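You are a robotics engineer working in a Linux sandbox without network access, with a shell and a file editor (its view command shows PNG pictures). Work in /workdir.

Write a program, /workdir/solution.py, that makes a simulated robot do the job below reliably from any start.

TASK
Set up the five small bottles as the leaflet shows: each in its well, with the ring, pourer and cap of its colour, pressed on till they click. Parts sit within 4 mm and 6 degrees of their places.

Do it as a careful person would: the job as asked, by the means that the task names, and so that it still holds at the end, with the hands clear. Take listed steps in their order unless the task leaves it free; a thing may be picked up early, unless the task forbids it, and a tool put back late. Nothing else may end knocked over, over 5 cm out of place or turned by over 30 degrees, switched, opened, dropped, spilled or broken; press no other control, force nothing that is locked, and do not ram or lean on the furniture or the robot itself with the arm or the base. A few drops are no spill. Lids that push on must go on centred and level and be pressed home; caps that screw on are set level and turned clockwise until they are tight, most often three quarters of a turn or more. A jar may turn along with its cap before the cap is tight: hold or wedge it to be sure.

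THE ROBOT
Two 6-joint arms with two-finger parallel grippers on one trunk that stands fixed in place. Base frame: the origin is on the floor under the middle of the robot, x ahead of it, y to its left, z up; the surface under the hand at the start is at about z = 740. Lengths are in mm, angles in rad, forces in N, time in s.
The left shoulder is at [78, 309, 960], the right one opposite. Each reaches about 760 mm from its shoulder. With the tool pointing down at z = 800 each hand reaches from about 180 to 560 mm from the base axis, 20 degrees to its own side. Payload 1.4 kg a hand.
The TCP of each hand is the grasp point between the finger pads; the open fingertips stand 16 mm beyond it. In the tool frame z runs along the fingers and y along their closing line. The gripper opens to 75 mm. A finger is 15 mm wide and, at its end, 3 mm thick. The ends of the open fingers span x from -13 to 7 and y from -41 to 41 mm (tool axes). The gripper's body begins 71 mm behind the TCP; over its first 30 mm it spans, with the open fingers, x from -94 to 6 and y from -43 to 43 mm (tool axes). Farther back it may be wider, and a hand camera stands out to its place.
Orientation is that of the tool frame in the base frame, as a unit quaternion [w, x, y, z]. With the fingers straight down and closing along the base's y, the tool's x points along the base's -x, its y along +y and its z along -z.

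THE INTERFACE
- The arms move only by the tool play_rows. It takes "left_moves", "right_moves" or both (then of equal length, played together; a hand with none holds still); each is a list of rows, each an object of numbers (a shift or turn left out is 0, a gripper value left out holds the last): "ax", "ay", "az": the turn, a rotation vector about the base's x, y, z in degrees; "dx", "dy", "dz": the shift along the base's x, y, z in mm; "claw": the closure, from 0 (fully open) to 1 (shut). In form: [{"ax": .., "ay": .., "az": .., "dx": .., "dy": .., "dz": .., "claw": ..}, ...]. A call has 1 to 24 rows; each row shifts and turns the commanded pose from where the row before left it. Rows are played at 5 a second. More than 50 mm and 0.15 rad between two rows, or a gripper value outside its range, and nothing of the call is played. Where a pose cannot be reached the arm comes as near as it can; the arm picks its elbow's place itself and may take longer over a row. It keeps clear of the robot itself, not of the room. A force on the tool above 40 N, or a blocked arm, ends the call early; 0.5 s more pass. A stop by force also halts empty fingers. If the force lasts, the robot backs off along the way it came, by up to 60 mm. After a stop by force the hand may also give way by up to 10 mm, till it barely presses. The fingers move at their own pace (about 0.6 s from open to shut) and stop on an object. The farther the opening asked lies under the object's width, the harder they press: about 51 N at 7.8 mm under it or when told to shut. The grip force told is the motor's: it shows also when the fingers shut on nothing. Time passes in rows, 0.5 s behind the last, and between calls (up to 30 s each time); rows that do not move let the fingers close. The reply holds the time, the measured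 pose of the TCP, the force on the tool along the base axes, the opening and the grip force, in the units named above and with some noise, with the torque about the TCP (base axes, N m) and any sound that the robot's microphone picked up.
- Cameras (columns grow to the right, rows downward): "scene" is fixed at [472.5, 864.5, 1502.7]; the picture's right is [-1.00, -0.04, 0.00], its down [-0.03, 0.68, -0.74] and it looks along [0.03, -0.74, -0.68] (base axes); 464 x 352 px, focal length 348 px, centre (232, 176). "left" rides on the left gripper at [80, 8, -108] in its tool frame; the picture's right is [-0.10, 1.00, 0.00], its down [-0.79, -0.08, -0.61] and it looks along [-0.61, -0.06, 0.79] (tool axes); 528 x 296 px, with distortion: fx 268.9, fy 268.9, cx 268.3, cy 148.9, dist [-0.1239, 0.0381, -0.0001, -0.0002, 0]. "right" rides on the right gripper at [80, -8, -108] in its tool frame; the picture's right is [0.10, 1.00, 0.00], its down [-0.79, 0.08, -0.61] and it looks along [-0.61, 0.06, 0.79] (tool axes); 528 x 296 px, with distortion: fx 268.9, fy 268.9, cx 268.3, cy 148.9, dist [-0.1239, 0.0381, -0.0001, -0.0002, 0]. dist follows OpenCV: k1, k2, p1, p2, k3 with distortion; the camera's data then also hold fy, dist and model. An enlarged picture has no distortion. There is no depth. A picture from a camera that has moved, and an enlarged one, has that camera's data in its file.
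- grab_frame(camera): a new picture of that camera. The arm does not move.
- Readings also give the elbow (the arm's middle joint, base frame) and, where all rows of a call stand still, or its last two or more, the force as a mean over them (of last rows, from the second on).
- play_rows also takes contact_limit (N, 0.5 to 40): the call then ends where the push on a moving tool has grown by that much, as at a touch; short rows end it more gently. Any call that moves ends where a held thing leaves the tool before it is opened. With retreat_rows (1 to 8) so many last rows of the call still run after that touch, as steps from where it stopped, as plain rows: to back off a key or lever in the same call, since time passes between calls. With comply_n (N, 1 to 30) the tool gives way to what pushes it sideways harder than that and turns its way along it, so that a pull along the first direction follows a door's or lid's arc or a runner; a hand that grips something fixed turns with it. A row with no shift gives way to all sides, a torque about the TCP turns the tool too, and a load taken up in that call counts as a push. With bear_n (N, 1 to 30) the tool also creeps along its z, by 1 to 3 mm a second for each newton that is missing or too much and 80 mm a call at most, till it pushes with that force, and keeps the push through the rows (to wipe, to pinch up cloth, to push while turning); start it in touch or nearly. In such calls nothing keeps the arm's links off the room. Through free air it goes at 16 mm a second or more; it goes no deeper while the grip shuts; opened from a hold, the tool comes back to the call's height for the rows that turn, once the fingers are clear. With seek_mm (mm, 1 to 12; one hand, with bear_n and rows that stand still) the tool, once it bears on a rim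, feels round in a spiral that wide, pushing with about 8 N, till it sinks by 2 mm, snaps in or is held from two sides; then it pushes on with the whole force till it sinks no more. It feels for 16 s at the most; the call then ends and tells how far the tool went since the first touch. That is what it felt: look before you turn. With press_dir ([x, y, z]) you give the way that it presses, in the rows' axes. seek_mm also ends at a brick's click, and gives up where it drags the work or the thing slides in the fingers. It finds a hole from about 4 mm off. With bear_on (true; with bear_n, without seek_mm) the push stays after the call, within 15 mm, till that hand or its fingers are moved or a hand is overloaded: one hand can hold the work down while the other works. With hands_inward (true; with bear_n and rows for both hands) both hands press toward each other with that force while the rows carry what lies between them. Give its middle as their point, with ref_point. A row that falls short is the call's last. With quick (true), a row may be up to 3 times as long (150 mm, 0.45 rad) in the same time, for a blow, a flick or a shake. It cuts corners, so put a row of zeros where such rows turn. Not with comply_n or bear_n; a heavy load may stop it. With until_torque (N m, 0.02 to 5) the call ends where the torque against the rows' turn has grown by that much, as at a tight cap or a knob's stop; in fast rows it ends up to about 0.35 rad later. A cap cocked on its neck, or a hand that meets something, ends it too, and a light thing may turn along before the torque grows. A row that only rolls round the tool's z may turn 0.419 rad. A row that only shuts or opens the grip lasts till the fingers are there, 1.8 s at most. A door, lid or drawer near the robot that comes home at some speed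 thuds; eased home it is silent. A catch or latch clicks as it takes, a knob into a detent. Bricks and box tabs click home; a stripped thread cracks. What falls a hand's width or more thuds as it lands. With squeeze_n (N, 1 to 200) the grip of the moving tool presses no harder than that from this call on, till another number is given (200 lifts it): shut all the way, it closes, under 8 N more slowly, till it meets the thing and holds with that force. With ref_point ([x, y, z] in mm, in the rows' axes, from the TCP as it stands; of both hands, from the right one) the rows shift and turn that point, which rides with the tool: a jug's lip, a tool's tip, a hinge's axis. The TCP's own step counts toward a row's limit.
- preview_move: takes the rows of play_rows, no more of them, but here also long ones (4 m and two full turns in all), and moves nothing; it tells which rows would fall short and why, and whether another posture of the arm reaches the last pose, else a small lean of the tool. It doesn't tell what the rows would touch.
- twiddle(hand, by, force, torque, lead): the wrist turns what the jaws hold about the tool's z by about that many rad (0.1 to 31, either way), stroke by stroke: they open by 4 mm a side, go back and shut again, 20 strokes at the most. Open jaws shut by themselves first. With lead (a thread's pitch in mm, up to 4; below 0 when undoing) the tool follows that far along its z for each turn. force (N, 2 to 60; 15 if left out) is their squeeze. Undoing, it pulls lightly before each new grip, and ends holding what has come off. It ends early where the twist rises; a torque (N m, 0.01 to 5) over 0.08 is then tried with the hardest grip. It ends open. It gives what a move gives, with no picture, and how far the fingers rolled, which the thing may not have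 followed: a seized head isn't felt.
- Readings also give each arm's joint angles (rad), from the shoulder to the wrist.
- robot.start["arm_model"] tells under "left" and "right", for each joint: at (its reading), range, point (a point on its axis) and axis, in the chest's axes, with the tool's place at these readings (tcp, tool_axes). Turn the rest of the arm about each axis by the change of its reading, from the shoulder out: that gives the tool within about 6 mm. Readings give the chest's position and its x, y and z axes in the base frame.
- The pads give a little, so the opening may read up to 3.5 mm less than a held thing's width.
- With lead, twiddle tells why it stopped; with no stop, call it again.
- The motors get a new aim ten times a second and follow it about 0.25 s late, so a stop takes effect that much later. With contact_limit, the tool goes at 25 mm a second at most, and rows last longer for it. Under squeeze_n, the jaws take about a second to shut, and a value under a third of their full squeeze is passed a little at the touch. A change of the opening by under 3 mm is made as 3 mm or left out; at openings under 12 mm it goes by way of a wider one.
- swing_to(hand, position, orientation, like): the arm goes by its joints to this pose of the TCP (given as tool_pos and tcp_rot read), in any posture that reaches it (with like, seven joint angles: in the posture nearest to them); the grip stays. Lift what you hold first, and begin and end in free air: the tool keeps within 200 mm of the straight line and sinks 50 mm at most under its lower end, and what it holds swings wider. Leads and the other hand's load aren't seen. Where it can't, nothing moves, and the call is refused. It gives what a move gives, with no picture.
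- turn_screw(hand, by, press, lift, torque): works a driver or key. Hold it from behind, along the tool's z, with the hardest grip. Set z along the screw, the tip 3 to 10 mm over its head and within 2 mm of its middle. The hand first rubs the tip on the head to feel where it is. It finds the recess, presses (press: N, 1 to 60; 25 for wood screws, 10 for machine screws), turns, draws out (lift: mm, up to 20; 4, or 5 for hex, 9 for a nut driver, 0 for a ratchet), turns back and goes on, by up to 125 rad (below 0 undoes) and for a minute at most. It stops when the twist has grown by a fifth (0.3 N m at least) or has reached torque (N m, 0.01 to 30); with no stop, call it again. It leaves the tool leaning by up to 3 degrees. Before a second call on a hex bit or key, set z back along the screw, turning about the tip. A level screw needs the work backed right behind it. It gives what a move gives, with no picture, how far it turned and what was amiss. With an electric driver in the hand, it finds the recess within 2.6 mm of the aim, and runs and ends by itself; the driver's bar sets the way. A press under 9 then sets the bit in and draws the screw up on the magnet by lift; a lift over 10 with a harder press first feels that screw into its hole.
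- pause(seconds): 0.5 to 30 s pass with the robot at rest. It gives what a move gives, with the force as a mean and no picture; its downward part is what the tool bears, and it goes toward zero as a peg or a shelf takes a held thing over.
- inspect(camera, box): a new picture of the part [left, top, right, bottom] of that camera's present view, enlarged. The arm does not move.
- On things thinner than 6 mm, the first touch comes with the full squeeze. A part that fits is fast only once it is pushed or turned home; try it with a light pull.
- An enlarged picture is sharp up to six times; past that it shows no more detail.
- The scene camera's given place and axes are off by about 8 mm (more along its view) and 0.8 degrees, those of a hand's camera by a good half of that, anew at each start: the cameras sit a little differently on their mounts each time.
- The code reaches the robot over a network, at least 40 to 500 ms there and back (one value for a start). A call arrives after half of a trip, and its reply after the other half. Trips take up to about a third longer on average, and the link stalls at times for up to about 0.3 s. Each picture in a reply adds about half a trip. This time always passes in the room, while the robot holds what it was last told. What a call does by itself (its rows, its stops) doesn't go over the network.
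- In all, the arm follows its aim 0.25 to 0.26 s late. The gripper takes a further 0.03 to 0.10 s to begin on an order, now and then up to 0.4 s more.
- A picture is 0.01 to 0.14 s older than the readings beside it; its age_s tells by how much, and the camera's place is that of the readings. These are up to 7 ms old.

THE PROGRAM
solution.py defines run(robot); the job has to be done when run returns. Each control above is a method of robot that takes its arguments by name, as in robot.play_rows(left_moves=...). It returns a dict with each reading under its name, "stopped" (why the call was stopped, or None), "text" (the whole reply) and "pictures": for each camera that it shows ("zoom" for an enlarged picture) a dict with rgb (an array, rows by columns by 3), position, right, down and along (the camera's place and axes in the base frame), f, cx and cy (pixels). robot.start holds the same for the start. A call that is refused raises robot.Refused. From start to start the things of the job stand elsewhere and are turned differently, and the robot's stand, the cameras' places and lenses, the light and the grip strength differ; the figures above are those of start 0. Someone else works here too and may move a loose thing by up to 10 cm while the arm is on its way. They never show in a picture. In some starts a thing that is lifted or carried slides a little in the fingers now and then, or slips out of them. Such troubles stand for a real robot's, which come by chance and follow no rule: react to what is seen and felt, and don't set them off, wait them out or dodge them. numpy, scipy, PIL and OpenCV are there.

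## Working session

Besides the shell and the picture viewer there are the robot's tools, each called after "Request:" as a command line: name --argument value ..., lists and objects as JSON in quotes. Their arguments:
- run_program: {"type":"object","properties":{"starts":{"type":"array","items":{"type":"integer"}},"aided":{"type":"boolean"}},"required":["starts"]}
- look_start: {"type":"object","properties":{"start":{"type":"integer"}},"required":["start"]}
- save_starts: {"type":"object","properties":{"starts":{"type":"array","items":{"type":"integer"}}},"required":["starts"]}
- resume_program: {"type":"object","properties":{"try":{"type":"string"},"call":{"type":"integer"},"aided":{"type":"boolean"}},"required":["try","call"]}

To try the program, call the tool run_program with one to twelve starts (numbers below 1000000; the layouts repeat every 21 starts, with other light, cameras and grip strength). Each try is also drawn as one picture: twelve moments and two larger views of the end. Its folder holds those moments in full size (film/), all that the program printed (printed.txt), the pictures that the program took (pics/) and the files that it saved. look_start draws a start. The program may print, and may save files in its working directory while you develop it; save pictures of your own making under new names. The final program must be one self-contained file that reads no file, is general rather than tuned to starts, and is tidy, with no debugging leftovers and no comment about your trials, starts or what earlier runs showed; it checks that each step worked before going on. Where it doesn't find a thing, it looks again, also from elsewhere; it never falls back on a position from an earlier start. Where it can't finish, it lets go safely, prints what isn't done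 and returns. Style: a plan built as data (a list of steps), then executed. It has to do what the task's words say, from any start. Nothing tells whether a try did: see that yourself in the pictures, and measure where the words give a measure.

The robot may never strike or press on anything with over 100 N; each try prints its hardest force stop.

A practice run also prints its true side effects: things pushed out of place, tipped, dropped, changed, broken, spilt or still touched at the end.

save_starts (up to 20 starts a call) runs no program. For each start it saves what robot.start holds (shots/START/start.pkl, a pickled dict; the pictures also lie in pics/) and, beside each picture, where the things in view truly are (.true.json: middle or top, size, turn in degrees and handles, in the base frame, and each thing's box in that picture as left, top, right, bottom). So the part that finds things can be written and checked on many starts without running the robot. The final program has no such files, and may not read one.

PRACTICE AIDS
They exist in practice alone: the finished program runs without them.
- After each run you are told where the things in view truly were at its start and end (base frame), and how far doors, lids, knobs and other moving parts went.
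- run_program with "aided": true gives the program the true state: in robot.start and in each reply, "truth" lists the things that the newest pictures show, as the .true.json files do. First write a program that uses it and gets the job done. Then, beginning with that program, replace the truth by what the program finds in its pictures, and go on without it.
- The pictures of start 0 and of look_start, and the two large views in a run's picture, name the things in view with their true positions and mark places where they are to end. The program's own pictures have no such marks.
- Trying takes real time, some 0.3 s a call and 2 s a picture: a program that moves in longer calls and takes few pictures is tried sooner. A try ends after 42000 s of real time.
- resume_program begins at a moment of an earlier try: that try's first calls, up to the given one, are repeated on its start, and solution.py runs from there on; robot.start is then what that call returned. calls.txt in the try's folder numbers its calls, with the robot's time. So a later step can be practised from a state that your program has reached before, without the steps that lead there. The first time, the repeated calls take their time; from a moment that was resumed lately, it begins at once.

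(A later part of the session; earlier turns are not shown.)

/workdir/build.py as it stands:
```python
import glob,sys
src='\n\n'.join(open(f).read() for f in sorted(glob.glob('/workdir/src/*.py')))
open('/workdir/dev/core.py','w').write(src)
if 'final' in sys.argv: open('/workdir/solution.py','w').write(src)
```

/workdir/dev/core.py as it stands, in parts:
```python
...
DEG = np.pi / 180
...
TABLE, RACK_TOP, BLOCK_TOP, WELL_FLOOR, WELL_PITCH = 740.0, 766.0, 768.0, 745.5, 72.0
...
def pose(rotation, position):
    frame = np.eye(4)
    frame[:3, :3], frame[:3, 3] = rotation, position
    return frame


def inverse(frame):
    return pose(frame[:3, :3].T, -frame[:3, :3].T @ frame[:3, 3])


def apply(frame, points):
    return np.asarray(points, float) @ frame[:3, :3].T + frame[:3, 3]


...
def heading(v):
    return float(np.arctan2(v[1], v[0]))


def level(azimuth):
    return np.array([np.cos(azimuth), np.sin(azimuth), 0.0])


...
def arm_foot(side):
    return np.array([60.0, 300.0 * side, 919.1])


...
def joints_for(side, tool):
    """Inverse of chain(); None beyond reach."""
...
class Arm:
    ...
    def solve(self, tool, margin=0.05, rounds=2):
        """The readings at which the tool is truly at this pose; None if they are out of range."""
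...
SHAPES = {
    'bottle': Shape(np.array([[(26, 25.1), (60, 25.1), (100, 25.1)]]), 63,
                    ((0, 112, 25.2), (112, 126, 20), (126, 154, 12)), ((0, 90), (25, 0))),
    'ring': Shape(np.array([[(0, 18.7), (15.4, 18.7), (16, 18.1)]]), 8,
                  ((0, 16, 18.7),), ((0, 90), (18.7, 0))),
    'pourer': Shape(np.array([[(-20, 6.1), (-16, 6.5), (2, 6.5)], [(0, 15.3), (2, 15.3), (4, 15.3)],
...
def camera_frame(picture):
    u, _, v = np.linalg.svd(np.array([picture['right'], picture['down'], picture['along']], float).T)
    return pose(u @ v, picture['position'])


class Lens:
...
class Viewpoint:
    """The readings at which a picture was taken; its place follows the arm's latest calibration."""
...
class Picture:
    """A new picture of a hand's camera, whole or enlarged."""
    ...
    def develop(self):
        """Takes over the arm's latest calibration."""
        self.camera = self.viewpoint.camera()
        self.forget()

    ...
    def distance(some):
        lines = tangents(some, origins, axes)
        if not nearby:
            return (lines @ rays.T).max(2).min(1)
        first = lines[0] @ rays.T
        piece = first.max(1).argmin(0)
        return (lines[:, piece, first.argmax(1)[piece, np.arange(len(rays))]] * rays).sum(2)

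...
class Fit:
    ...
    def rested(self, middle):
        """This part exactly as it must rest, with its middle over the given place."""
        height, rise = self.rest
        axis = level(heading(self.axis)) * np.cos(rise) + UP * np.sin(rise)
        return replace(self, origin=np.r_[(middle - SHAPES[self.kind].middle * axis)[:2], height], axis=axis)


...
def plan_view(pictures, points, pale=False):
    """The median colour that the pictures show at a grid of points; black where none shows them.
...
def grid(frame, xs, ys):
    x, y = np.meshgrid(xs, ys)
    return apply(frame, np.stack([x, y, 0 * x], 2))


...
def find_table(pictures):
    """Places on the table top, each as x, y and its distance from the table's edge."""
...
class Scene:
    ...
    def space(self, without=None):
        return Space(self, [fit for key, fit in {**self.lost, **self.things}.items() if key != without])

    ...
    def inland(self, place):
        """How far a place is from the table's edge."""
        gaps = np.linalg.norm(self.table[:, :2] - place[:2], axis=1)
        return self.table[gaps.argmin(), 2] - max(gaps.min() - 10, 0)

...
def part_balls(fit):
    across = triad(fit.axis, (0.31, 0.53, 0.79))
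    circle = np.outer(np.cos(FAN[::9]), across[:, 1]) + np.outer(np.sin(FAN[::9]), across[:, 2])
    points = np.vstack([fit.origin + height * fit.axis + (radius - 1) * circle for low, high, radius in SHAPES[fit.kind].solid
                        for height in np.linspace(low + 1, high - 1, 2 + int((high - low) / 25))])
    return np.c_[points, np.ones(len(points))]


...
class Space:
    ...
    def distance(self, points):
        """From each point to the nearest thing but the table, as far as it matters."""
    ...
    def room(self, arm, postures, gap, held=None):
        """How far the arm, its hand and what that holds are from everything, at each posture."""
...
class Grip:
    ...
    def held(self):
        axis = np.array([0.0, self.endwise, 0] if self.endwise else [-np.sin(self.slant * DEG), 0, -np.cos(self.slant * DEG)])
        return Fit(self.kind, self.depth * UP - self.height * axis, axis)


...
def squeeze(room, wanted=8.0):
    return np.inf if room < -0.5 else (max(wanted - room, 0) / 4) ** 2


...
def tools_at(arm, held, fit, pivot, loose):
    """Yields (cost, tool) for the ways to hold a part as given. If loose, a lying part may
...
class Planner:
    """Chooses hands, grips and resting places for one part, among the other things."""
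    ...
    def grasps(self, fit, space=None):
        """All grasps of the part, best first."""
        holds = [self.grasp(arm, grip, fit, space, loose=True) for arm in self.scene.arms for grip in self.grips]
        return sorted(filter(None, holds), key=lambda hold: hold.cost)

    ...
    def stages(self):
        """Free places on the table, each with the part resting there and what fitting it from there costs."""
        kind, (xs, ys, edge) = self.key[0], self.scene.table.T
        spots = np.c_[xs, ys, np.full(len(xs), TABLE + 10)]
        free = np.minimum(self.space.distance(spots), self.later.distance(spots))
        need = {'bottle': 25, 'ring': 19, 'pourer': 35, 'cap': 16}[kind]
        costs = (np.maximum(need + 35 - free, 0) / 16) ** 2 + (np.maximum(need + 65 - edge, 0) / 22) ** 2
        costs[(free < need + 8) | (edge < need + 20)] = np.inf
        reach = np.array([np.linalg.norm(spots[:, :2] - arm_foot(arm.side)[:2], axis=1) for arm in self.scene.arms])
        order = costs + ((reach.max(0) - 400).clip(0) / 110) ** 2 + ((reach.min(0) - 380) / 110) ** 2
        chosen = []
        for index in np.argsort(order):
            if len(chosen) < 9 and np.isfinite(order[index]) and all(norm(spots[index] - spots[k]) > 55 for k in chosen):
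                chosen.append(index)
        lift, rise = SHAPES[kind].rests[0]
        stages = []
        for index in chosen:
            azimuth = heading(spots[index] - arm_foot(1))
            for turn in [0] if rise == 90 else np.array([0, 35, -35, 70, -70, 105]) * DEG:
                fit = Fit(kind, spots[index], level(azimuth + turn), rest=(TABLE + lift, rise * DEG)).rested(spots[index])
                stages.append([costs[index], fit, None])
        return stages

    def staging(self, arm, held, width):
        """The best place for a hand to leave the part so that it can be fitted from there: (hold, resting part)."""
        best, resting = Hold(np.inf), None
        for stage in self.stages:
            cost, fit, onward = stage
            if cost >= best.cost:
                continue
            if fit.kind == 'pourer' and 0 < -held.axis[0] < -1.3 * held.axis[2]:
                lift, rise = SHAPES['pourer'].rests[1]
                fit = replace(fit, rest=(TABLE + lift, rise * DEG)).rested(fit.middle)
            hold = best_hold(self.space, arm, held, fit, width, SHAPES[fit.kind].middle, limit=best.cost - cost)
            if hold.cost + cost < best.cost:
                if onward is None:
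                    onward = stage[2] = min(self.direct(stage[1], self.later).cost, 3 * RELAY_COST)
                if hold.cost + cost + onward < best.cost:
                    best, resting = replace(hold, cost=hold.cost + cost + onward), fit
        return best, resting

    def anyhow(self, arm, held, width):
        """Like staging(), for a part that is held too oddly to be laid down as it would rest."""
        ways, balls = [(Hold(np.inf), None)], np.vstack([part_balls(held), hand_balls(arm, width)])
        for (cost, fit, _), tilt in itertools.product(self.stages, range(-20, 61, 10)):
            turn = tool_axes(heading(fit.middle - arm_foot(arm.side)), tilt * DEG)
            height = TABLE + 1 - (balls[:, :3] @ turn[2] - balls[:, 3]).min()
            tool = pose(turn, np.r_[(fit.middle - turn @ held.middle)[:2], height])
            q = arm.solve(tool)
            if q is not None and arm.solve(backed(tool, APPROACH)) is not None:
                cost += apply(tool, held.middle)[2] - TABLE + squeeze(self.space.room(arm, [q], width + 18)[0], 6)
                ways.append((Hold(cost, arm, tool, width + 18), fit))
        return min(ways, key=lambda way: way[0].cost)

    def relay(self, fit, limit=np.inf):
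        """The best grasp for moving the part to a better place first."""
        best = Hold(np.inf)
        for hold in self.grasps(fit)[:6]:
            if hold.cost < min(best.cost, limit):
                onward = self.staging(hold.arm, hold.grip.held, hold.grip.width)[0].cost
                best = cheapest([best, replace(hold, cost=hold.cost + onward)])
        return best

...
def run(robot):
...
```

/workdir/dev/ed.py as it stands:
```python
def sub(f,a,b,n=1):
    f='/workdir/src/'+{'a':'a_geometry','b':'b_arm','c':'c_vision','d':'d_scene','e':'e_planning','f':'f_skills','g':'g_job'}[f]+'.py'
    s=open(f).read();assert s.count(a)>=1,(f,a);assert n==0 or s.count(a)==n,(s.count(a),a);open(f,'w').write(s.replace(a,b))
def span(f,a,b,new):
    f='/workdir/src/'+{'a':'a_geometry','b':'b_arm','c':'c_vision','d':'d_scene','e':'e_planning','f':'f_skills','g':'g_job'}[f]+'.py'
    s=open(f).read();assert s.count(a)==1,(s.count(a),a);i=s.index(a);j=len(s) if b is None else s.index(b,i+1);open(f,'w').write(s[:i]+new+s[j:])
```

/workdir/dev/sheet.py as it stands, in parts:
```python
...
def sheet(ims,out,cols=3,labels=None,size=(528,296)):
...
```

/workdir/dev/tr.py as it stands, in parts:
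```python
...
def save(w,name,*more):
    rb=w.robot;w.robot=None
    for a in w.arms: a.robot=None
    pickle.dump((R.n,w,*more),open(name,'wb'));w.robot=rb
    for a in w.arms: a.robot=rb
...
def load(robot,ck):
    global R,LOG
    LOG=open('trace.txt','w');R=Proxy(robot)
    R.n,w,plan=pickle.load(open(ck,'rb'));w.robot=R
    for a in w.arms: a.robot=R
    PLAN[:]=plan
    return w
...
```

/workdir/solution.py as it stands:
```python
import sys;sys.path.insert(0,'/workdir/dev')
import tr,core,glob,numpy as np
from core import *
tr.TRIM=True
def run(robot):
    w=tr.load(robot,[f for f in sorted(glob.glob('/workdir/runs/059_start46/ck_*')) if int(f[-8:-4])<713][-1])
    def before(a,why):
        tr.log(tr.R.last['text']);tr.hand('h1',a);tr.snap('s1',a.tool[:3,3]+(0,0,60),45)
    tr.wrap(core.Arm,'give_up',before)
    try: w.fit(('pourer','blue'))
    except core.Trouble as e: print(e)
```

```bash
cd /workdir && cat src/g_job.py dev/tr.py dev/t17.py dev/t16.py dev/t21.py dev/ed.py; nproc
```

```text
# ---------------------------------------------------------------- the job

TRIES = 5


@dataclass(frozen=True)
class Step:
    stage: int      # steps of one stage may be taken in any order
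    action: str
    key: tuple


def named(key):
    return f'the {key[1]} {key[0]}'


def make_plan(worker):
    """The leaflet's stages: bottles, rings, pourers, caps. Parts that the bottles would shut in are moved first."""
    aside = [key for key in worker.scene.things if key[0] != 'bottle' and worker.in_the_way(key)]
    return [Step(0, 'move_aside', key) for key in aside] \
        + [Step(stage, 'fit', (kind, colour)) for stage, kind in enumerate(SHAPES, 1) for colour in COLOURS] \
        + [Step(5, 'check', ('cap', colour)) for colour in COLOURS]


def carry_out(worker, step):
    """Tries a step until it works; False if it has to wait or be given up."""
    kinds, (kind, colour) = list(SHAPES), step.key
    if step.action != 'move_aside' and not all(worker.finished((below, colour)) for below in kinds[:kinds.index(kind)]):
        return False
    for _ in range(TRIES):
        try:
            getattr(worker, step.action)(step.key)
            return True
        except Trouble as trouble:
            print(f'{named(step.key)}: {trouble}')
            worker.let_go()
            if isinstance(trouble, Blocked):
                break
    return False


def execute(worker, plan):
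    for _, steps in itertools.groupby(plan, key=lambda step: step.stage):
        waiting = list(steps)
        for _ in range(3):
            waiting = [step for step in waiting if not carry_out(worker, step)]


def run(robot):
    worker = Worker(robot)
    try:
        worker.scene.survey()
        execute(worker, make_plan(worker))
        worker.withdraw()
    except (Trouble, robot.Refused) as trouble:
        print(f'Stopped: {trouble}')
    undone = [named(key) for key in itertools.product(SHAPES, COLOURS) if not worker.finished(key)]
    print('Not done: ' + ', '.join(undone) if undone else 'All five bottles are set up.')
"""dev harness: tracing, checkpoints, resume"""
import sys;sys.path.insert(0,'/workdir/dev')
import core,pickle,time,traceback,os,builtins
from core import *
np.set_printoptions(precision=1,suppress=True,linewidth=200)
NAMES=dict(zip(('vodka','schnapps','puree','cordial','syrup'),COLOURS))
def key_of(n):
    w=n.split();return (w[-1],NAMES.get(w[1]) if w[-1]=='bottle' else w[0])
class Proxy:
    def __init__(s,r,n=0): s.r=r;s.start=r.start;s.Refused=r.Refused;s.n=n;s.t=0;s.truth={};s.pics=0
    def __getattr__(s,name):
        def call(**k):
            r=getattr(s.r,name)(**k);s.n+=1;s.t=r.get('time_s',s.t);s.last=r
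            if r.get('truth') is not None: s.truth={key_of(t['name']):t for t in r['truth'] if len(t['name'].split())>1}
            extra=[l for l in r['text'].split('\n') if l.strip() and not l.startswith(('left_','right_','chest','time_s','left joints','right joints','stops so far'))]
            if extra and name in('play_rows','swing_to','pause'): log('   >>',' | '.join(extra)[:260])
            return r
        return call
R=None;LOG=None;T0=time.time()
def log(*a): print('%4d %5.0f'%(R.n,R.t),*a,file=LOG,flush=True)
def say(*a,**k):
    if R is None: return builtins.print(*a,**k)
    builtins.print('[%d]'%R.n,*a);log('!!',*a)
core.print=say
def wrap(cls,name,before=None,after=None):
    f=getattr(cls,name)
    def g(*a,**k):
        if before: before(*a,**k)
        r=f(*a,**k)
        if after: after(r,*a,**k)
        return r
    setattr(cls,name,g)
def fd(f): return 'None' if f is None else '%s %s ax %s mis %.2f cov %.0f'%(f.kind,f.origin,(f.axis*100).round().astype(int),f.misfit,f.covered)
def hd(h): return '%s %s%s c%.1f gap%.0f'%(h.arm.name,h.grip and h.grip.slant,'e' if h.grip and h.grip.endwise else '',h.cost,h.gap) if h else 'none'
def tc(k): return np.array(R.truth[k]['centre']) if k in R.truth else None
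wrap(Worker,'pick',lambda w,p,h,l:log('pick',p.key,hd(h),'relay' if l else ''),lambda r,w,p,h,l:log(' picked gap',h.arm.gap,fd(h.arm.held)))
wrap(Scene,'measure',None,lambda r,s,a,k:log(' measure',fd(r),'was',s.things[k].origin))
wrap(Worker,'reach',None,lambda r,w,a,t,s:log(' reached err',t[:3,3]-a.tool[:3,3],'turn %.1f'%(norm(rotvec(t[:3,:3]@a.tool[:3,:3].T))/DEG)))
wrap(Worker,'put_down',lambda w,p:log('put_down'),lambda r,w,p:log(' left at',fd(w.scene.things[p.key])))
wrap(Worker,'put_in',lambda w,p:log('put_in'))
wrap(Worker,'drag',lambda w,p:log('drag'))
wrap(Worker,'last_look',lambda w,a,k:log(' last look',a.q/DEG),lambda r,w,a,k:norm(r)>1.5 and log(' drift',r))
wrap(Arm,'give_up',lambda a,why:log('   give up',why,'q',a.q/DEG,'tool',a.tool[:3,3],'gap',a.gap))
wrap(Arm,'settle',lambda a,g,t:norm(g[:3,3]-a.tool[:3,3])>5 and log('   settle from',g[:3,3]-a.tool[:3,3]))
wrap(Arm,'set_gap',None,lambda r,a,g:g==0 and log('   shut',a.gap))
_nudge=Arm.nudge
def nudge(a,ch):
    q=a.q.copy();c0=joints_for(a.side,a.aim);_nudge(a,ch);c1=joints_for(a.side,a.aim)
    if TRIM: log('     nudge',a.name,'w%.1f'%a.weight,' '.join('j%d want %.2f got %.2f lag %.2f>%.2f |'%(j+1,ch[j]/DEG,(a.q[j]-q[j])/DEG,(c0[j]-q[j])/DEG,(c1[j]-a.q[j])/DEG) for j in range(6) if ch[j] or abs(a.q[j]-q[j])>0.12*DEG))
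Arm.nudge=nudge;TRIM=False
wrap(Worker,'press',lambda w,p:log('press'))
wrap(Worker,'search',lambda w,k:log('search',k),lambda r,w,k:log(' found',fd(w.scene.things[k])))
wrap(Worker,'inspect',None,lambda r,w,p,a,t:log(' inspect',a.name,fd(r),'off',r.origin-p.place.origin))
wrap(Worker,'sight',None,lambda r,w,p,o:log(' sight',r-o,'held',fd(w.carried[0].held)))
_refind=core.refind
def refind(picture,colour,guess,*a,**k):
    f=_refind(picture,colour,guess,*a,**k)
    if 'across' in k and _refind.__dict__.get('n')==R.n:
        if f and f.convincing: log('       alt d %s tilt %.1f mis %.2f cov %.0f'%(f.middle-_refind.g.middle,angle(f.axis,guess.axis)/DEG,f.misfit,f.covered))
        return f
    if 'across' in k: _refind.n=R.n;_refind.g=guess
    log('    refind',guess.kind,'None' if f is None else 'd %s tilt %.1f mis %.2f cov %.0f'%(f.middle-guess.middle,angle(f.axis,guess.axis)/DEG,f.misfit,f.covered))
    if KEEP: pickle.dump((picture.raw,picture.lens,picture.camera,picture.arm.gains,colour,guess,a,k,f),open('rf_%04d_%s.pkl'%(R.n,guess.kind),'wb'))
    return f
core.refind=refind;KEEP=True
def pre_lower(w,p,o):
    a,k,g=w.carried;h=a.held.moved(a.tool);s=''
    if R.truth:
        R.grab_frame(camera='scene');c=tc(k);b=tc(('bottle',k[1]))
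        mid={'bottle':77,'ring':8,'pourer':10.5,'cap':15.5}[k[0]]
        if c is not None and b is not None and k[0]!='bottle': s='true rel %s est %s'%(c-b-(0,0,h.origin[2]+mid-822.5),(h.origin+mid*h.axis-o)*(1,1,0))
    log(' hover',h.origin-o,'lean %.1f'%(angle(h.axis,UP)/DEG),s)
wrap(Worker,'lower_in',pre_lower,lambda r,w,p,o:log(' lowered',r,apply(w.carried[0].tool,w.carried[0].held.origin)-o))
wrap(Arm,'push',None,lambda r,a,q,f,*x:norm(f)>9 and log('   push %.0f'%norm(f),a.tool[:3,3]))
def save(w,name,*more):
    rb=w.robot;w.robot=None
    for a in w.arms: a.robot=None
    pickle.dump((R.n,w,*more),open(name,'wb'));w.robot=rb
    for a in w.arms: a.robot=rb
_co=core.carry_out;PLAN=[]
def carry_out(w,st):
    if st in PLAN: save(w,'ck_%04d.pkl'%R.n,PLAN)
    log('=====',st.action,st.key,'real %.0f'%(time.time()-T0));r=_co(w,st)
    if r: PLAN.remove(st)
    return r
core.carry_out=carry_out
_mp=core.make_plan
def make_plan(w):
    p=_mp(w);PLAN[:]=[s for s in p if ONLY(s)];log('rack',w.scene.rack[:2,3],heading(w.scene.rack[:3,0])/DEG,'lost',[(k,c) for k in SHAPES for c in COLOURS if (k,c) not in w.scene.things]);return list(PLAN)
core.make_plan=make_plan
ONLY=lambda s:True
def run(robot,resume=None):
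    global R,LOG
    LOG=open('trace.txt','w');R=Proxy(robot)
    try:
        if resume is None: return core.run(R)
        R.n,w,plan=pickle.load(open(resume,'rb'));w.robot=R
        for a in w.arms: a.robot=R
        PLAN[:]=[s for s in plan if ONLY(s)];execute(w,list(PLAN));w.withdraw()
    except Exception: builtins.print(traceback.format_exc()[-1200:]);log(traceback.format_exc())
    finally: builtins.print('calls',R.n,'sim %.0f real %.0f cpu %.0f'%(R.t,time.time()-T0,time.process_time()))
def load(robot,ck):
    global R,LOG
    LOG=open('trace.txt','w');R=Proxy(robot)
    R.n,w,plan=pickle.load(open(ck,'rb'));w.robot=R
    for a in w.arms: a.robot=R
    PLAN[:]=plan
    return w
def snap(name,point,half=40,cam='scene'):
    from PIL import Image
    p=R.grab_frame(camera='scene')['pictures']['scene'];l=Lens(p);c=l.pixels(camera_frame(p),np.array(point,float))
    h=np.array([half,half*352/464]);c=np.clip(c,h,l.size-h)
    z=R.inspect(camera='scene',box=[int(v) for v in np.r_[c-h,c+h]])['pictures']['zoom'];Image.fromarray(np.asarray(z['rgb'])).save(name+'.png')
def hand(name,arm):
    from PIL import Image
    Image.fromarray(Picture(arm).raw).save(name+'.png')
# practice only: let parts fall in transit, to exercise the recovery
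import random
DROP=0.0;DROPPED=set();KINDS=tuple(SHAPES)
_travel=Worker.travel
def travel(w,arm,goal):
    if not(DROP and w.carried and w.carried[0] is arm and w.carried[1] not in DROPPED and w.carried[1][0] in KINDS): return _travel(w,arm,goal)
    key=w.carried[1];DROPPED.add(key)
    if random.random()>DROP: return _travel(w,arm,goal)
    real=R.r.play_rows;gap=arm.gap
    def fake(**k):
        rows=k.get(arm.name+'_moves')
        if rows is None: return R.__getattr__('play_rows')(**k)
        del R.play_rows
        i=random.randrange(len(rows));rows=[dict(r) for r in rows[:i+2]];rows[i]['claw']=max(0.,1-(gap+12)/75)
        R.play_rows(**{arm.name+'_moves':rows});r=R.play_rows(**{arm.name+'_moves':[{'claw':1.0}]})
        arm.read(r);log('DROPPED',key,'row',i,'at',apply(arm.tool,arm.held.middle),'inland %.0f'%w.scene.inland(arm.tool[:3,3]))
        r=dict(r);r['stopped']='test drop';return r
    R.play_rows=fake
    return _travel(w,arm,goal)
Worker.travel=travel
# planning check from a checkpoint
import sys,glob;from core import *
import pickle
np.set_printoptions(precision=1,suppress=True,linewidth=200)
def desc(h): return 'none' if not h else '%s %4d%s c%.1f gap%.0f'%(h.arm.name[0].upper(),h.grip.slant,'e' if h.grip.endwise else '',h.cost,h.gap)
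n,w,plan=pickle.load(open(sys.argv[1],'rb'));S=w.scene
S.missed=defaultdict(list)
k=tuple(sys.argv[2:4]);f=S.things[k];print(f.origin,f.axis,apply(inverse(S.rack),f.origin))
P=Planner(S,k,len(sys.argv)>4);print('direct',desc(P.direct(f)),'relay',desc(P.relay(f)),[desc(h) for h in P.grasps(f)])
import time
for sp,nm in ((P.space,'now'),(P.later,'later'),(Space(S,[]),'empty')):
    t=time.time();g=P.dragging(f,sp);print(nm,'drag %.1f'%g.cost,g and (g.arm.name,g.course,'tilt %.0f'%(angle(g.tool[:3,2],-UP)/DEG),apply(g.tool,(2.5,0,16))-f.middle,apply(g.end,(2.5,0,16))-f.middle,g.arm.solve(g.tool,0)/DEG),'effort %.1f'%P.effort(f,sp),'%.1fs'%(time.time()-t))
# offline planning test
from off import *
def desc(h): return 'none' if not h else '%s %4d%s c%.1f gap%.0f'%(h.arm.name[0].upper(),h.grip.slant,'e' if h.grip.endwise else '',h.cost,h.gap)
for i in sys.argv[1:]:
    S=pickle.load(open(i,'rb'))[1].scene;S.failures=Counter();S.lost={};S.missed=defaultdict(list);t0=time.time()
    Wk=Worker.__new__(Worker);Wk.scene=S;plan=make_plan(Wk);print('==',i,'%.1fs'%(time.time()-t0));bad=[];PR=[]
    for st in plan:
        k=st.key
        if st.action=='check': continue
        if k in S.things:
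            f=S.things[k];t0=time.time();aside=st.action!='fit';P=Planner(S,k,aside);d=Hold(np.inf) if aside else P.direct(f);r=None
            if d.cost>RELAY_COST: r=P.relay(f)
            h=d if r is None or d.cost<r.cost+RELAY_COST else r;t1=time.time();extra=''
            if h:
                a=h.arm;a.gap=75
                try:
                    q=P.viewing(a,f,h.tool);a.q=PARK.copy();p=S.space().route(a,q);extra='view %.0f'%(np.abs(q-a.solve(h.tool)).max()/DEG)
                except Trouble as e: extra=str(e)
            if not h: g=P.dragging(f);extra='DRAG %.1f'%g.cost+(' tilt %.0f %s'%(angle(g.tool[:3,2],-UP)/DEG,g.tool[:3,3]-f.middle) if g else '')
            if aside or h.cost>3.5 or 'view' not in extra: print(st.action[:4],'%-7s %-7s'%k,'r',[int(norm((f.origin-arm_foot(s))[:2])) for s in(1,-1)],'rack',apply(inverse(S.rack),f.middle)[:2].round(),'az %4.0f'%(heading(f.axis)/DEG),'| direct',desc(d),'| relay',desc(r) if r is not None else '-',extra,'%.1f+%.1fs'%(t1-t0,time.time()-t1))
            if aside:
                if h: S.things[k]=P.staging(h.arm,h.grip.held,h.grip.width)[1]
                continue
            if SEATS[k[0]].width: PR.append(desc(P.pressing(P.place))[:-6])
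        S.things[k]=S.place(k);S.fitted.add(k)
    print('press',PR[5:])
# fingertip detection check: t21.py run... 
import sys,glob,json,pickle
from core import *
import core
from PIL import Image
np.set_printoptions(precision=1,suppress=True,linewidth=200)
def tips_of(d):
    """fingertip pictures of both arms, as stubs"""
    calls=[l.split() for l in open(d+'/calls.txt')]
    pics=[p for p in sorted(glob.glob(d+'/pics/*.png'),key=lambda f:int(f.split('/')[-1].split('_')[0])) if not p.split('/')[-1].startswith('000_')]
    out={'left':[],'right':[]};name=None;cnt={'left':0,'right':0};last=None
    for p in pics:
        tag=p.split('_')[-1][:-4]
        if tag in out:
            if name and cnt[name]%2==1 and cnt[name]<=12: out[name].append(last)
            name=tag;cnt[name]+=1
            if cnt['right']>12 or cnt['left']>12: break
        last=p
    res={}
    for name,fs in out.items():
        res[name]=[]
        for f in fs:
            j=json.load(open(f[:-4]+'.json'));j['rgb']=np.array(Image.open(f).convert('RGB'))
            p=Picture.__new__(Picture);p.raw=j['rgb'];p.lens=Lens(j);res[name].append(p)
    return res
if __name__=='__main__':
    tiles=[]
    for r in sys.argv[1:]:
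        d='/workdir/runs/'+r;n,w,plan=pickle.load(open(sorted(glob.glob(d+'/ck_*'))[0],'rb'));T=tips_of(d)
        for arm in w.arms:
            ps=T[arm.name];print(r,arm.name,len(ps),arm.usual[16:19],arm.build.numbers[16:19])
            im=np.max([p.raw for p in ps],axis=0).copy();m=im.max(2)<105
            im[m^ndimage.binary_erosion(m)]=(255,0,0)
            cv2.putText(im,r[-2:]+arm.name,(200,20),0,0.7,(0,0,255));tiles.append(im[40:260])
    Image.fromarray(np.vstack([np.hstack(tiles[i:i+2]) for i in range(0,len(tiles),2)])).save('/workdir/pics/sheet.png')
def sub(f,a,b,n=1):
    f='/workdir/src/'+{'a':'a_geometry','b':'b_arm','c':'c_vision','d':'d_scene','e':'e_planning','f':'f_skills','g':'g_job'}[f]+'.py'
    s=open(f).read();assert s.count(a)>=1,(f,a);assert n==0 or s.count(a)==n,(s.count(a),a);open(f,'w').write(s.replace(a,b))
def span(f,a,b,new):
    f='/workdir/src/'+{'a':'a_geometry','b':'b_arm','c':'c_vision','d':'d_scene','e':'e_planning','f':'f_skills','g':'g_job'}[f]+'.py'
    s=open(f).read();assert s.count(a)==1,(s.count(a),a);i=s.index(a);j=len(s) if b is None else s.index(b,i+1);open(f,'w').write(s[:i]+new+s[j:])
2
```

```bash
cd /workdir/dev && cat > e1.py <<'EOF'
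from ed import *
span('e',"        lift, rise = SHAPES[kind].rests[0]\n        stages = []","    def staging(",'''        stages, turns = [], np.array([0, 35, -35, 70, -70, 105, -105, 140, -140, 180]) * DEG
        for (lift, rise), index in itertools.product(SHAPES[kind].rests[:2 if kind == 'bottle' else 1], chosen):
            for turn in turns[:1 if rise == 90 else None] + heading(spots[index] - arm_foot(1)):
                fit = Fit(kind, spots[index], level(turn), rest=(TABLE + lift, rise * DEG)).rested(spots[index])
                cost = costs[index]
                if (kind, rise) == ('bottle', 0):
                    balls = part_balls(fit)[:, :3]
                    cost += 3 + squeeze(min(self.space.distance(balls).min(), min(map(self.scene.inland, balls[::8])) - 50), 15)
                stages.append([cost, fit, None])
        return stages

''')
sub('e','''                onward = self.staging(hold.arm, hold.grip.held, hold.grip.width)[0].cost
''','''                way = hold.arm, hold.grip.held, hold.grip.width
                onward = (self.staging(*way)[0] or self.anyhow(*way)[0]).cost
''')
sub('e',"                cost += apply(tool, held.middle)[2] - TABLE + squeeze(","                cost += 10 + apply(tool, held.middle)[2] - TABLE + squeeze(")
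sub('e',"for (cost, fit, _), tilt in itertools.product(self.stages, range(-20, 61, 10)):","for (cost, fit, _), tilt in itertools.product(self.stages[::3], range(-20, 61, 10)):")
EOF
python3 e1.py && cd .. && python3 build.py && cd dev && for a in "../runs/059_start52/ck_0183.pkl pourer purple early" "../runs/059_start46/ck_0248.pkl bottle red" "../runs/059_start53/ck_0323.pkl bottle green"; do ( time python3 t17.py $a ) 2>&1 | grep -v '^$\|user\|sys'; done; ls ../runs/059_start56/ck_* | head -3
```

```text
[511.7 290.3 765.5] [-0. -0.  1.] [-63.6 -12.5  -0.5]
direct L   25 c1.0 gap40 relay L   40 c32.0 gap40 ['L   25 c1.0 gap40', 'L   40 c1.0 gap40']
now drag inf Hold(cost=inf, arm=None, tool=None, gap=None, held=None, grip=None, end=None, course=None) effort 1.0 0.2s
later drag inf Hold(cost=inf, arm=None, tool=None, gap=None, held=None, grip=None, end=None, course=None) effort inf 0.2s
empty drag inf Hold(cost=inf, arm=None, tool=None, gap=None, held=None, grip=None, end=None, course=None) effort 1.0 0.2s
real	0m1.712s
[487.5 482.  765. ] [-0.9 -0.5  0. ] [-244.8 -101.6   -1. ]
direct none relay L  -90 c13.8 gap61 ['L  -90 c4.4 gap61']
now drag inf Hold(cost=inf, arm=None, tool=None, gap=None, held=None, grip=None, end=None, course=None) effort 4.4 0.1s
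later drag inf Hold(cost=inf, arm=None, tool=None, gap=None, held=None, grip=None, end=None, course=None) effort 4.4 0.1s
empty drag inf Hold(cost=inf, arm=None, tool=None, gap=None, held=None, grip=None, end=None, course=None) effort 3.0 0.1s
real	0m1.052s
[458.7 387.8 765. ] [-1.   0.2  0. ] [-172.7 -130.    -1. ]
direct none relay L  -90 c9.7 gap61 ['L  -90 c5.4 gap61']
now drag inf Hold(cost=inf, arm=None, tool=None, gap=None, held=None, grip=None, end=None, course=None) effort 5.4 0.2s
later drag inf Hold(cost=inf, arm=None, tool=None, gap=None, held=None, grip=None, end=None, course=None) effort 5.4 0.2s
empty drag 0.0 ('left', 20, 'tilt 0', array([-82.4, -30. , -17. ]), array([-40.1, -14.6, -17. ]), array([ -4.8,  21. , 136. ,  20.9,  91.7, -80.3])) effort 3.0 0.2s
real	0m1.234s
../runs/059_start56/ck_0162.pkl
../runs/059_start56/ck_0190.pkl
../runs/059_start56/ck_0264.pkl
```

```bash
cd /workdir/dev && cat > t22.py <<'EOF'
import sys,glob;from core import *
import pickle
np.set_printoptions(precision=1,suppress=True,linewidth=200)
n,w,plan=pickle.load(open(sys.argv[1],'rb'));S=w.scene
k=tuple(sys.argv[2:4]);f=S.things[k]
P=Planner(S,k,len(sys.argv)>4)
for c,fit,_ in P.stages[::10]: print('%.1f'%c,fit.origin, S.inland(fit.origin))
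for h in P.grasps(f)[:3]:
    g,r=P.staging(h.arm,h.grip.held,h.grip.width);print(h.grip.slant,g.cost,r and (r.origin,r.axis), P.anyhow(h.arm,h.grip.held,h.grip.width)[0].cost)
    for c,fit,_ in P.stages[:10]:
        lift, rise = SHAPES['pourer'].rests[1]
        fit = replace(fit, rest=(TABLE + lift, rise * DEG)).rested(fit.middle)
        for cost,tool in tools_at(h.arm,h.grip.held,fit,0,False):
            q=h.arm.solve(tool);print('  az %.0f'%(heading(fit.axis)/DEG),cost,None if q is None else (q/DEG,P.space.room(h.arm,[q],40)))
EOF
python3 t22.py ../runs/059_start52/ck_0183.pkl pourer purple early | head -60
```

```text
0.0 [ 340.  -200.   755.8] 145.82948303222656
0.1 [ 280.  -200.   755.8] 125.0
0.2 [ 400.  -200.   755.8] 162.7984619140625
0.0 [ 370.  -260.   755.8] 96.89148712158203
1.6 [505.  -65.  755.8] 320.596923828125
0.0 [ 445.  -245.   755.8] 129.84498596191406
0.8 [ 310.  -260.   755.8] 79.92249298095703
2.6 [ 220.  -185.   755.8] 65.0
0.1 [565.  -80.  755.8] 303.5814208984375
25 inf None 31.552116481083658
  az -61 0.0 None
  az -26 0.0 None
  az -96 0.0 None
  az 9 0.0 None
  az -131 0.0 None
  az 44 0.0 None
  az -166 0.0 None
  az 79 0.0 None
  az 159 0.0 None
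  az 119 0.0 None
40 inf None 31.0
  az -61 0.0 None
  az -26 0.0 None
  az -96 0.0 None
  az 9 0.0 None
  az -131 0.0 None
  az 44 0.0 None
  az -166 0.0 None
  az 79 0.0 None
  az 159 0.0 None
  az 119 0.0 None
```

```bash
cd /workdir/dev && cat > t23.py <<'EOF'
# table map check from a run's survey pictures: t23.py run...
import sys,glob,json,pickle
from core import *
import core
from PIL import Image
np.set_printoptions(precision=1,suppress=True,linewidth=200)
def wholes_of(d):
    n,w,plan=pickle.load(open(sorted(glob.glob(d+'/ck_*'))[0],'rb'))
    pics=[p for p in sorted(glob.glob(d+'/pics/*.png'),key=lambda f:int(f.split('/')[-1].split('_')[0])) if not p.split('/')[-1].startswith('000_')]
    out=[]
    for arm in w.arms:
        for f in [p for p in pics if p.endswith(arm.name+'.png')][:12]:
            j=json.load(open(f[:-4]+'.json'));j['rgb']=np.array(Image.open(f).convert('RGB'))
            arm.q=arm.reading=joints_for(arm.side,camera_frame(j)@inverse(arm.mount));arm.weight=0
            p=Picture.__new__(Picture);p.arm=arm;p.raw=j['rgb'];p.lens=Lens(j);p.viewpoint=Viewpoint(arm,j);p.develop();out.append(p)
    return w,out
if __name__=='__main__':
    tiles=[]
    for r in sys.argv[1:]:
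        w,P=wholes_of('/workdir/runs/'+r)
        points = grid(pose(np.eye(3), (0, 0, TABLE)), np.arange(100, 900, 5.0), np.arange(-800, 900, 5.0))
        im=np.clip(plan_view(P,points),0,255).astype(np.uint8).copy()
        try: T=find_table(P,w.scene.things.values())
        except TypeError: T=find_table(P)
        m=np.zeros(im.shape[:2],np.uint8)
        for x,y,e in T: m[int((y+800)/5):int((y+800)/5)+3,int((x-100)/5):int((x-100)/5)+3]=1
        im[(m>0)^ndimage.binary_erosion(m)]=(255,0,0)
        im=np.ascontiguousarray(im[::-1].transpose(1,0,2)[::-1]);cv2.putText(im,r[-2:],(5,20),0,0.7,(0,255,255));tiles.append(im)
        print(r,[a.gains for a in w.arms])
    while len(tiles)%4: tiles.append(tiles[0]*0)
    Image.fromarray(np.vstack([np.hstack(tiles[i:i+4]) for i in range(0,len(tiles),4)])).save('/workdir/pics/sheet.png')
EOF
ls ../runs | tr '\n' ' '; python3 t23.py $(cd ../runs; ls -d 059* 051* 048*)
```

```text
002_start1 003_start0 004_start0 005_start0 006_start0 006_start1 006_start5 007_start0 007_start1 007_start5 008_start0 009_start0 010_start0 011_start0 012_start0 013_start0 014_start0 015_start0 016_start0 017_start0 018_start0 019_start0 020_start0 021_start0 022_start0 023_start0 024_start0 025_start0 026_start0 027_start0 028_start0 029_start0 030_start0 031_start0 032_start1 032_start10 032_start12 032_start14 032_start17 032_start5 032_start7 033_start1 033_start12 034_start1 035_start1 036_start1 037_start21 037_start22 037_start26 037_start28 037_start31 037_start35 038_start21 039_start21 040_start21 041_start21 042_start2 042_start21 042_start3 042_start35 042_start4 042_start6 043_start31 044_start31 045_start31 046_start31 047_start21 048_start23 048_start24 048_start25 048_start27 048_start29 048_start30 049_start21 050_start21 051_start32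 051_start34 051_start36 051_start37 051_start38 051_start39 051_start40 051_start42 052_start32 052_start37 052_start38 052_start39 052_start42 052_start47 052_start51 052_start63 053_start37 053_start38 053_start47 053_start51 054_start63 055_start63 056_start63 057_start63 058_start33 058_start43 058_start44 058_start45 059_start46 059_start48 059_start49 059_start50 059_start52 059_start53 059_start55 059_start56 060_start46 048_start23 [array([1.1, 1.1, 1.1], dtype=float32), array([1.2, 1.3, 1.3], dtype=float32)]
048_start24 [array([0.9, 1. , 1. ], dtype=float32), array([1., 1., 1.], dtype=float32)]
048_start25 [array([1.4, 1.3, 1.1], dtype=float32), array([1.2, 1.1, 1.1], dtype=float32)]
048_start27 [array([1., 1., 1.], dtype=float32), array([1.4, 1.3, 1.2], dtype=float32)]
048_start29 [array([0.9, 1. , 0.9], dtype=float32), array([0.9, 1. , 1.1], dtype=float32)]
048_start30 [array([1. , 1.1, 1.1], dtype=float32), array([1.1, 1.1, 1.1], dtype=float32)]
051_start32 [array([1., 1., 1.], dtype=float32), array([1.3, 1.3, 1.2], dtype=float32)]
051_start34 [array([1. , 1.1, 1.1], dtype=float32), array([1. , 1. , 0.9], dtype=float32)]
051_start36 [array([0.9, 0.9, 0.9], dtype=float32), array([0.9, 0.8, 0.8], dtype=float32)]
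051_start37 [array([0.9, 0.9, 0.9], dtype=float32), array([1. , 0.9, 0.9], dtype=float32)]
051_start38 [array([1., 1., 1.], dtype=float32), array([1.3, 1.3, 1.2], dtype=float32)]
051_start39 [array([0.9, 0.9, 0.9], dtype=float32), array([1.1, 1.1, 1. ], dtype=float32)]
051_start40 [array([1.1, 1.1, 1.1], dtype=float32), array([1.2, 1.2, 1.1], dtype=float32)]
051_start42 [array([1., 1., 1.], dtype=float32), array([1.1, 1.1, 1.1], dtype=float32)]
059_start46 [array([0.8, 0.8, 0.7], dtype=float32), array([0.8, 0.8, 0.8], dtype=float32)]
059_start48 [array([1. , 0.9, 0.9], dtype=float32), array([1.2, 1.2, 1.1], dtype=float32)]
059_start49 [array([1.2, 1.2, 1.2], dtype=float32), array([1.2, 1.2, 1.1], dtype=float32)]
059_start50 [array([0.9, 0.9, 0.9], dtype=float32), array([1.1, 1.1, 1.1], dtype=float32)]
059_start52 [array([0.8, 0.8, 0.9], dtype=float32), array([1.2, 1.1, 1.1], dtype=float32)]
059_start53 [array([0.9, 1. , 1.1], dtype=float32), array([1.1, 1.1, 1.1], dtype=float32)]
059_start55 [array([1.1, 1.1, 1.1], dtype=float32), array([1.2, 1.2, 1.3], dtype=float32)]
059_start56 [array([1. , 1. , 0.9], dtype=float32), array([1. , 1. , 0.9], dtype=float32)]
```

View /workdir/pics/sheet.png

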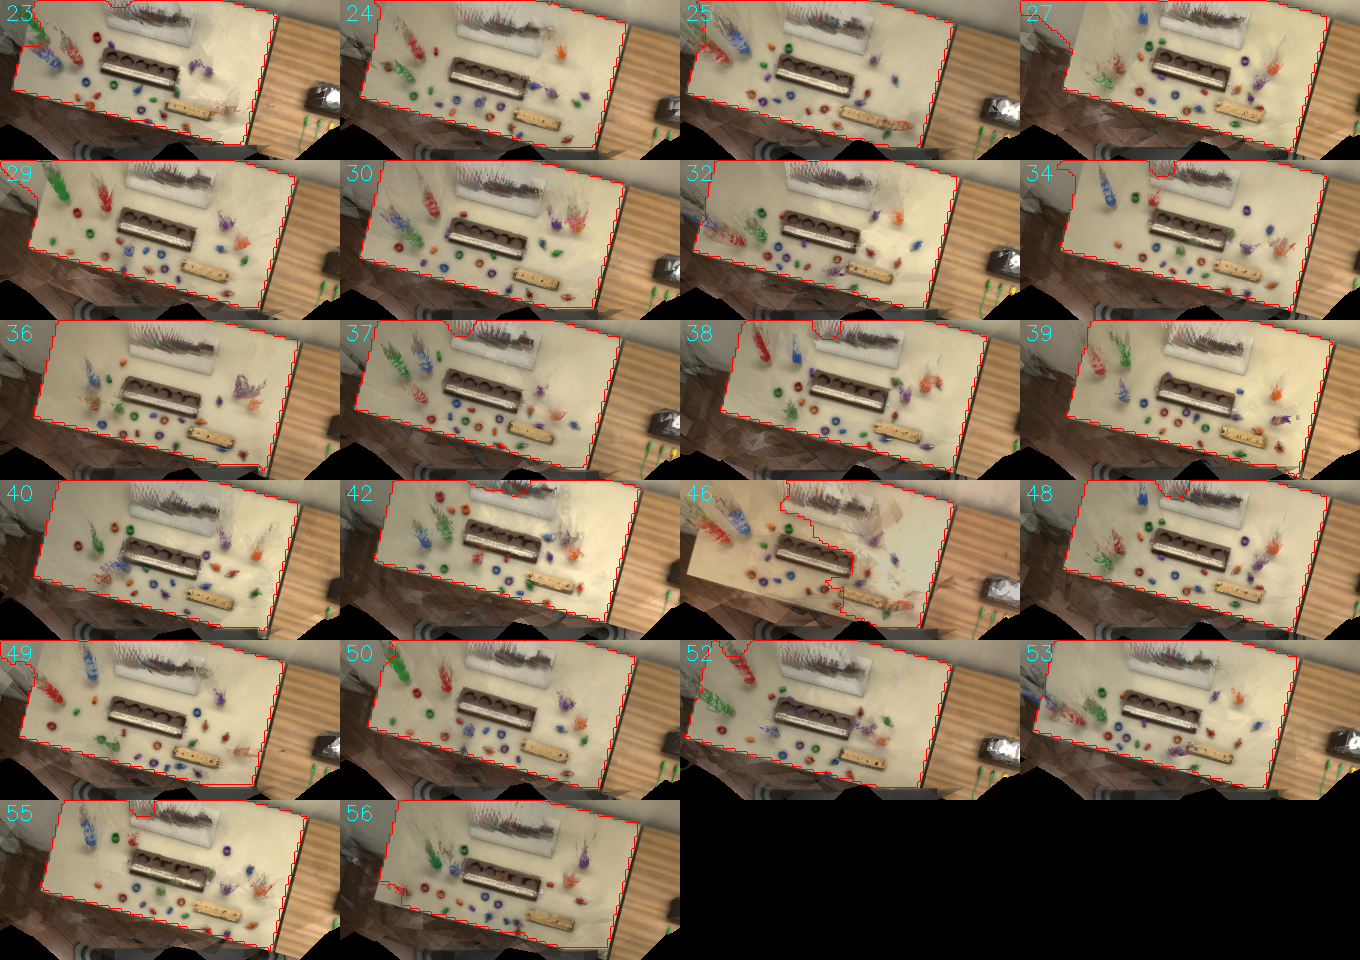

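```bash
cd /workdir/dev && cat > t24.py <<'EOF'
from t23 import *
tiles=[]
for r in sys.argv[1:]:
    w,P=wholes_of('/workdir/runs/'+r)
    for ps in (P[:12],P[12:]):
        tiles+= [cv2.resize(p.raw,(264,148)) for p in (ps[0],ps[3],ps[6],ps[9],ps[11])]
        p=ps[0];px=p.raw[:148].reshape(-1,3);print(r,p.arm.name,'gains',(p.arm.gains*100).round(),'clipped %.2f'%np.mean(px.max(1)>=250))
Image.fromarray(np.vstack([np.hstack(tiles[i:i+5]) for i in range(0,len(tiles),5)])).save('/workdir/pics/sheet.png')
EOF
python3 t24.py 059_start46 051_start36 059_start52
```

```text
059_start46 left gains [80. 78. 71.] clipped 0.22
059_start46 right gains [80. 78. 77.] clipped 0.44
051_start36 left gains [90. 87. 86.] clipped 0.00
051_start36 right gains [90. 84. 80.] clipped 0.01
059_start52 left gains [83. 85. 88.] clipped 0.13
059_start52 right gains [116. 114. 112.] clipped 0.00
```

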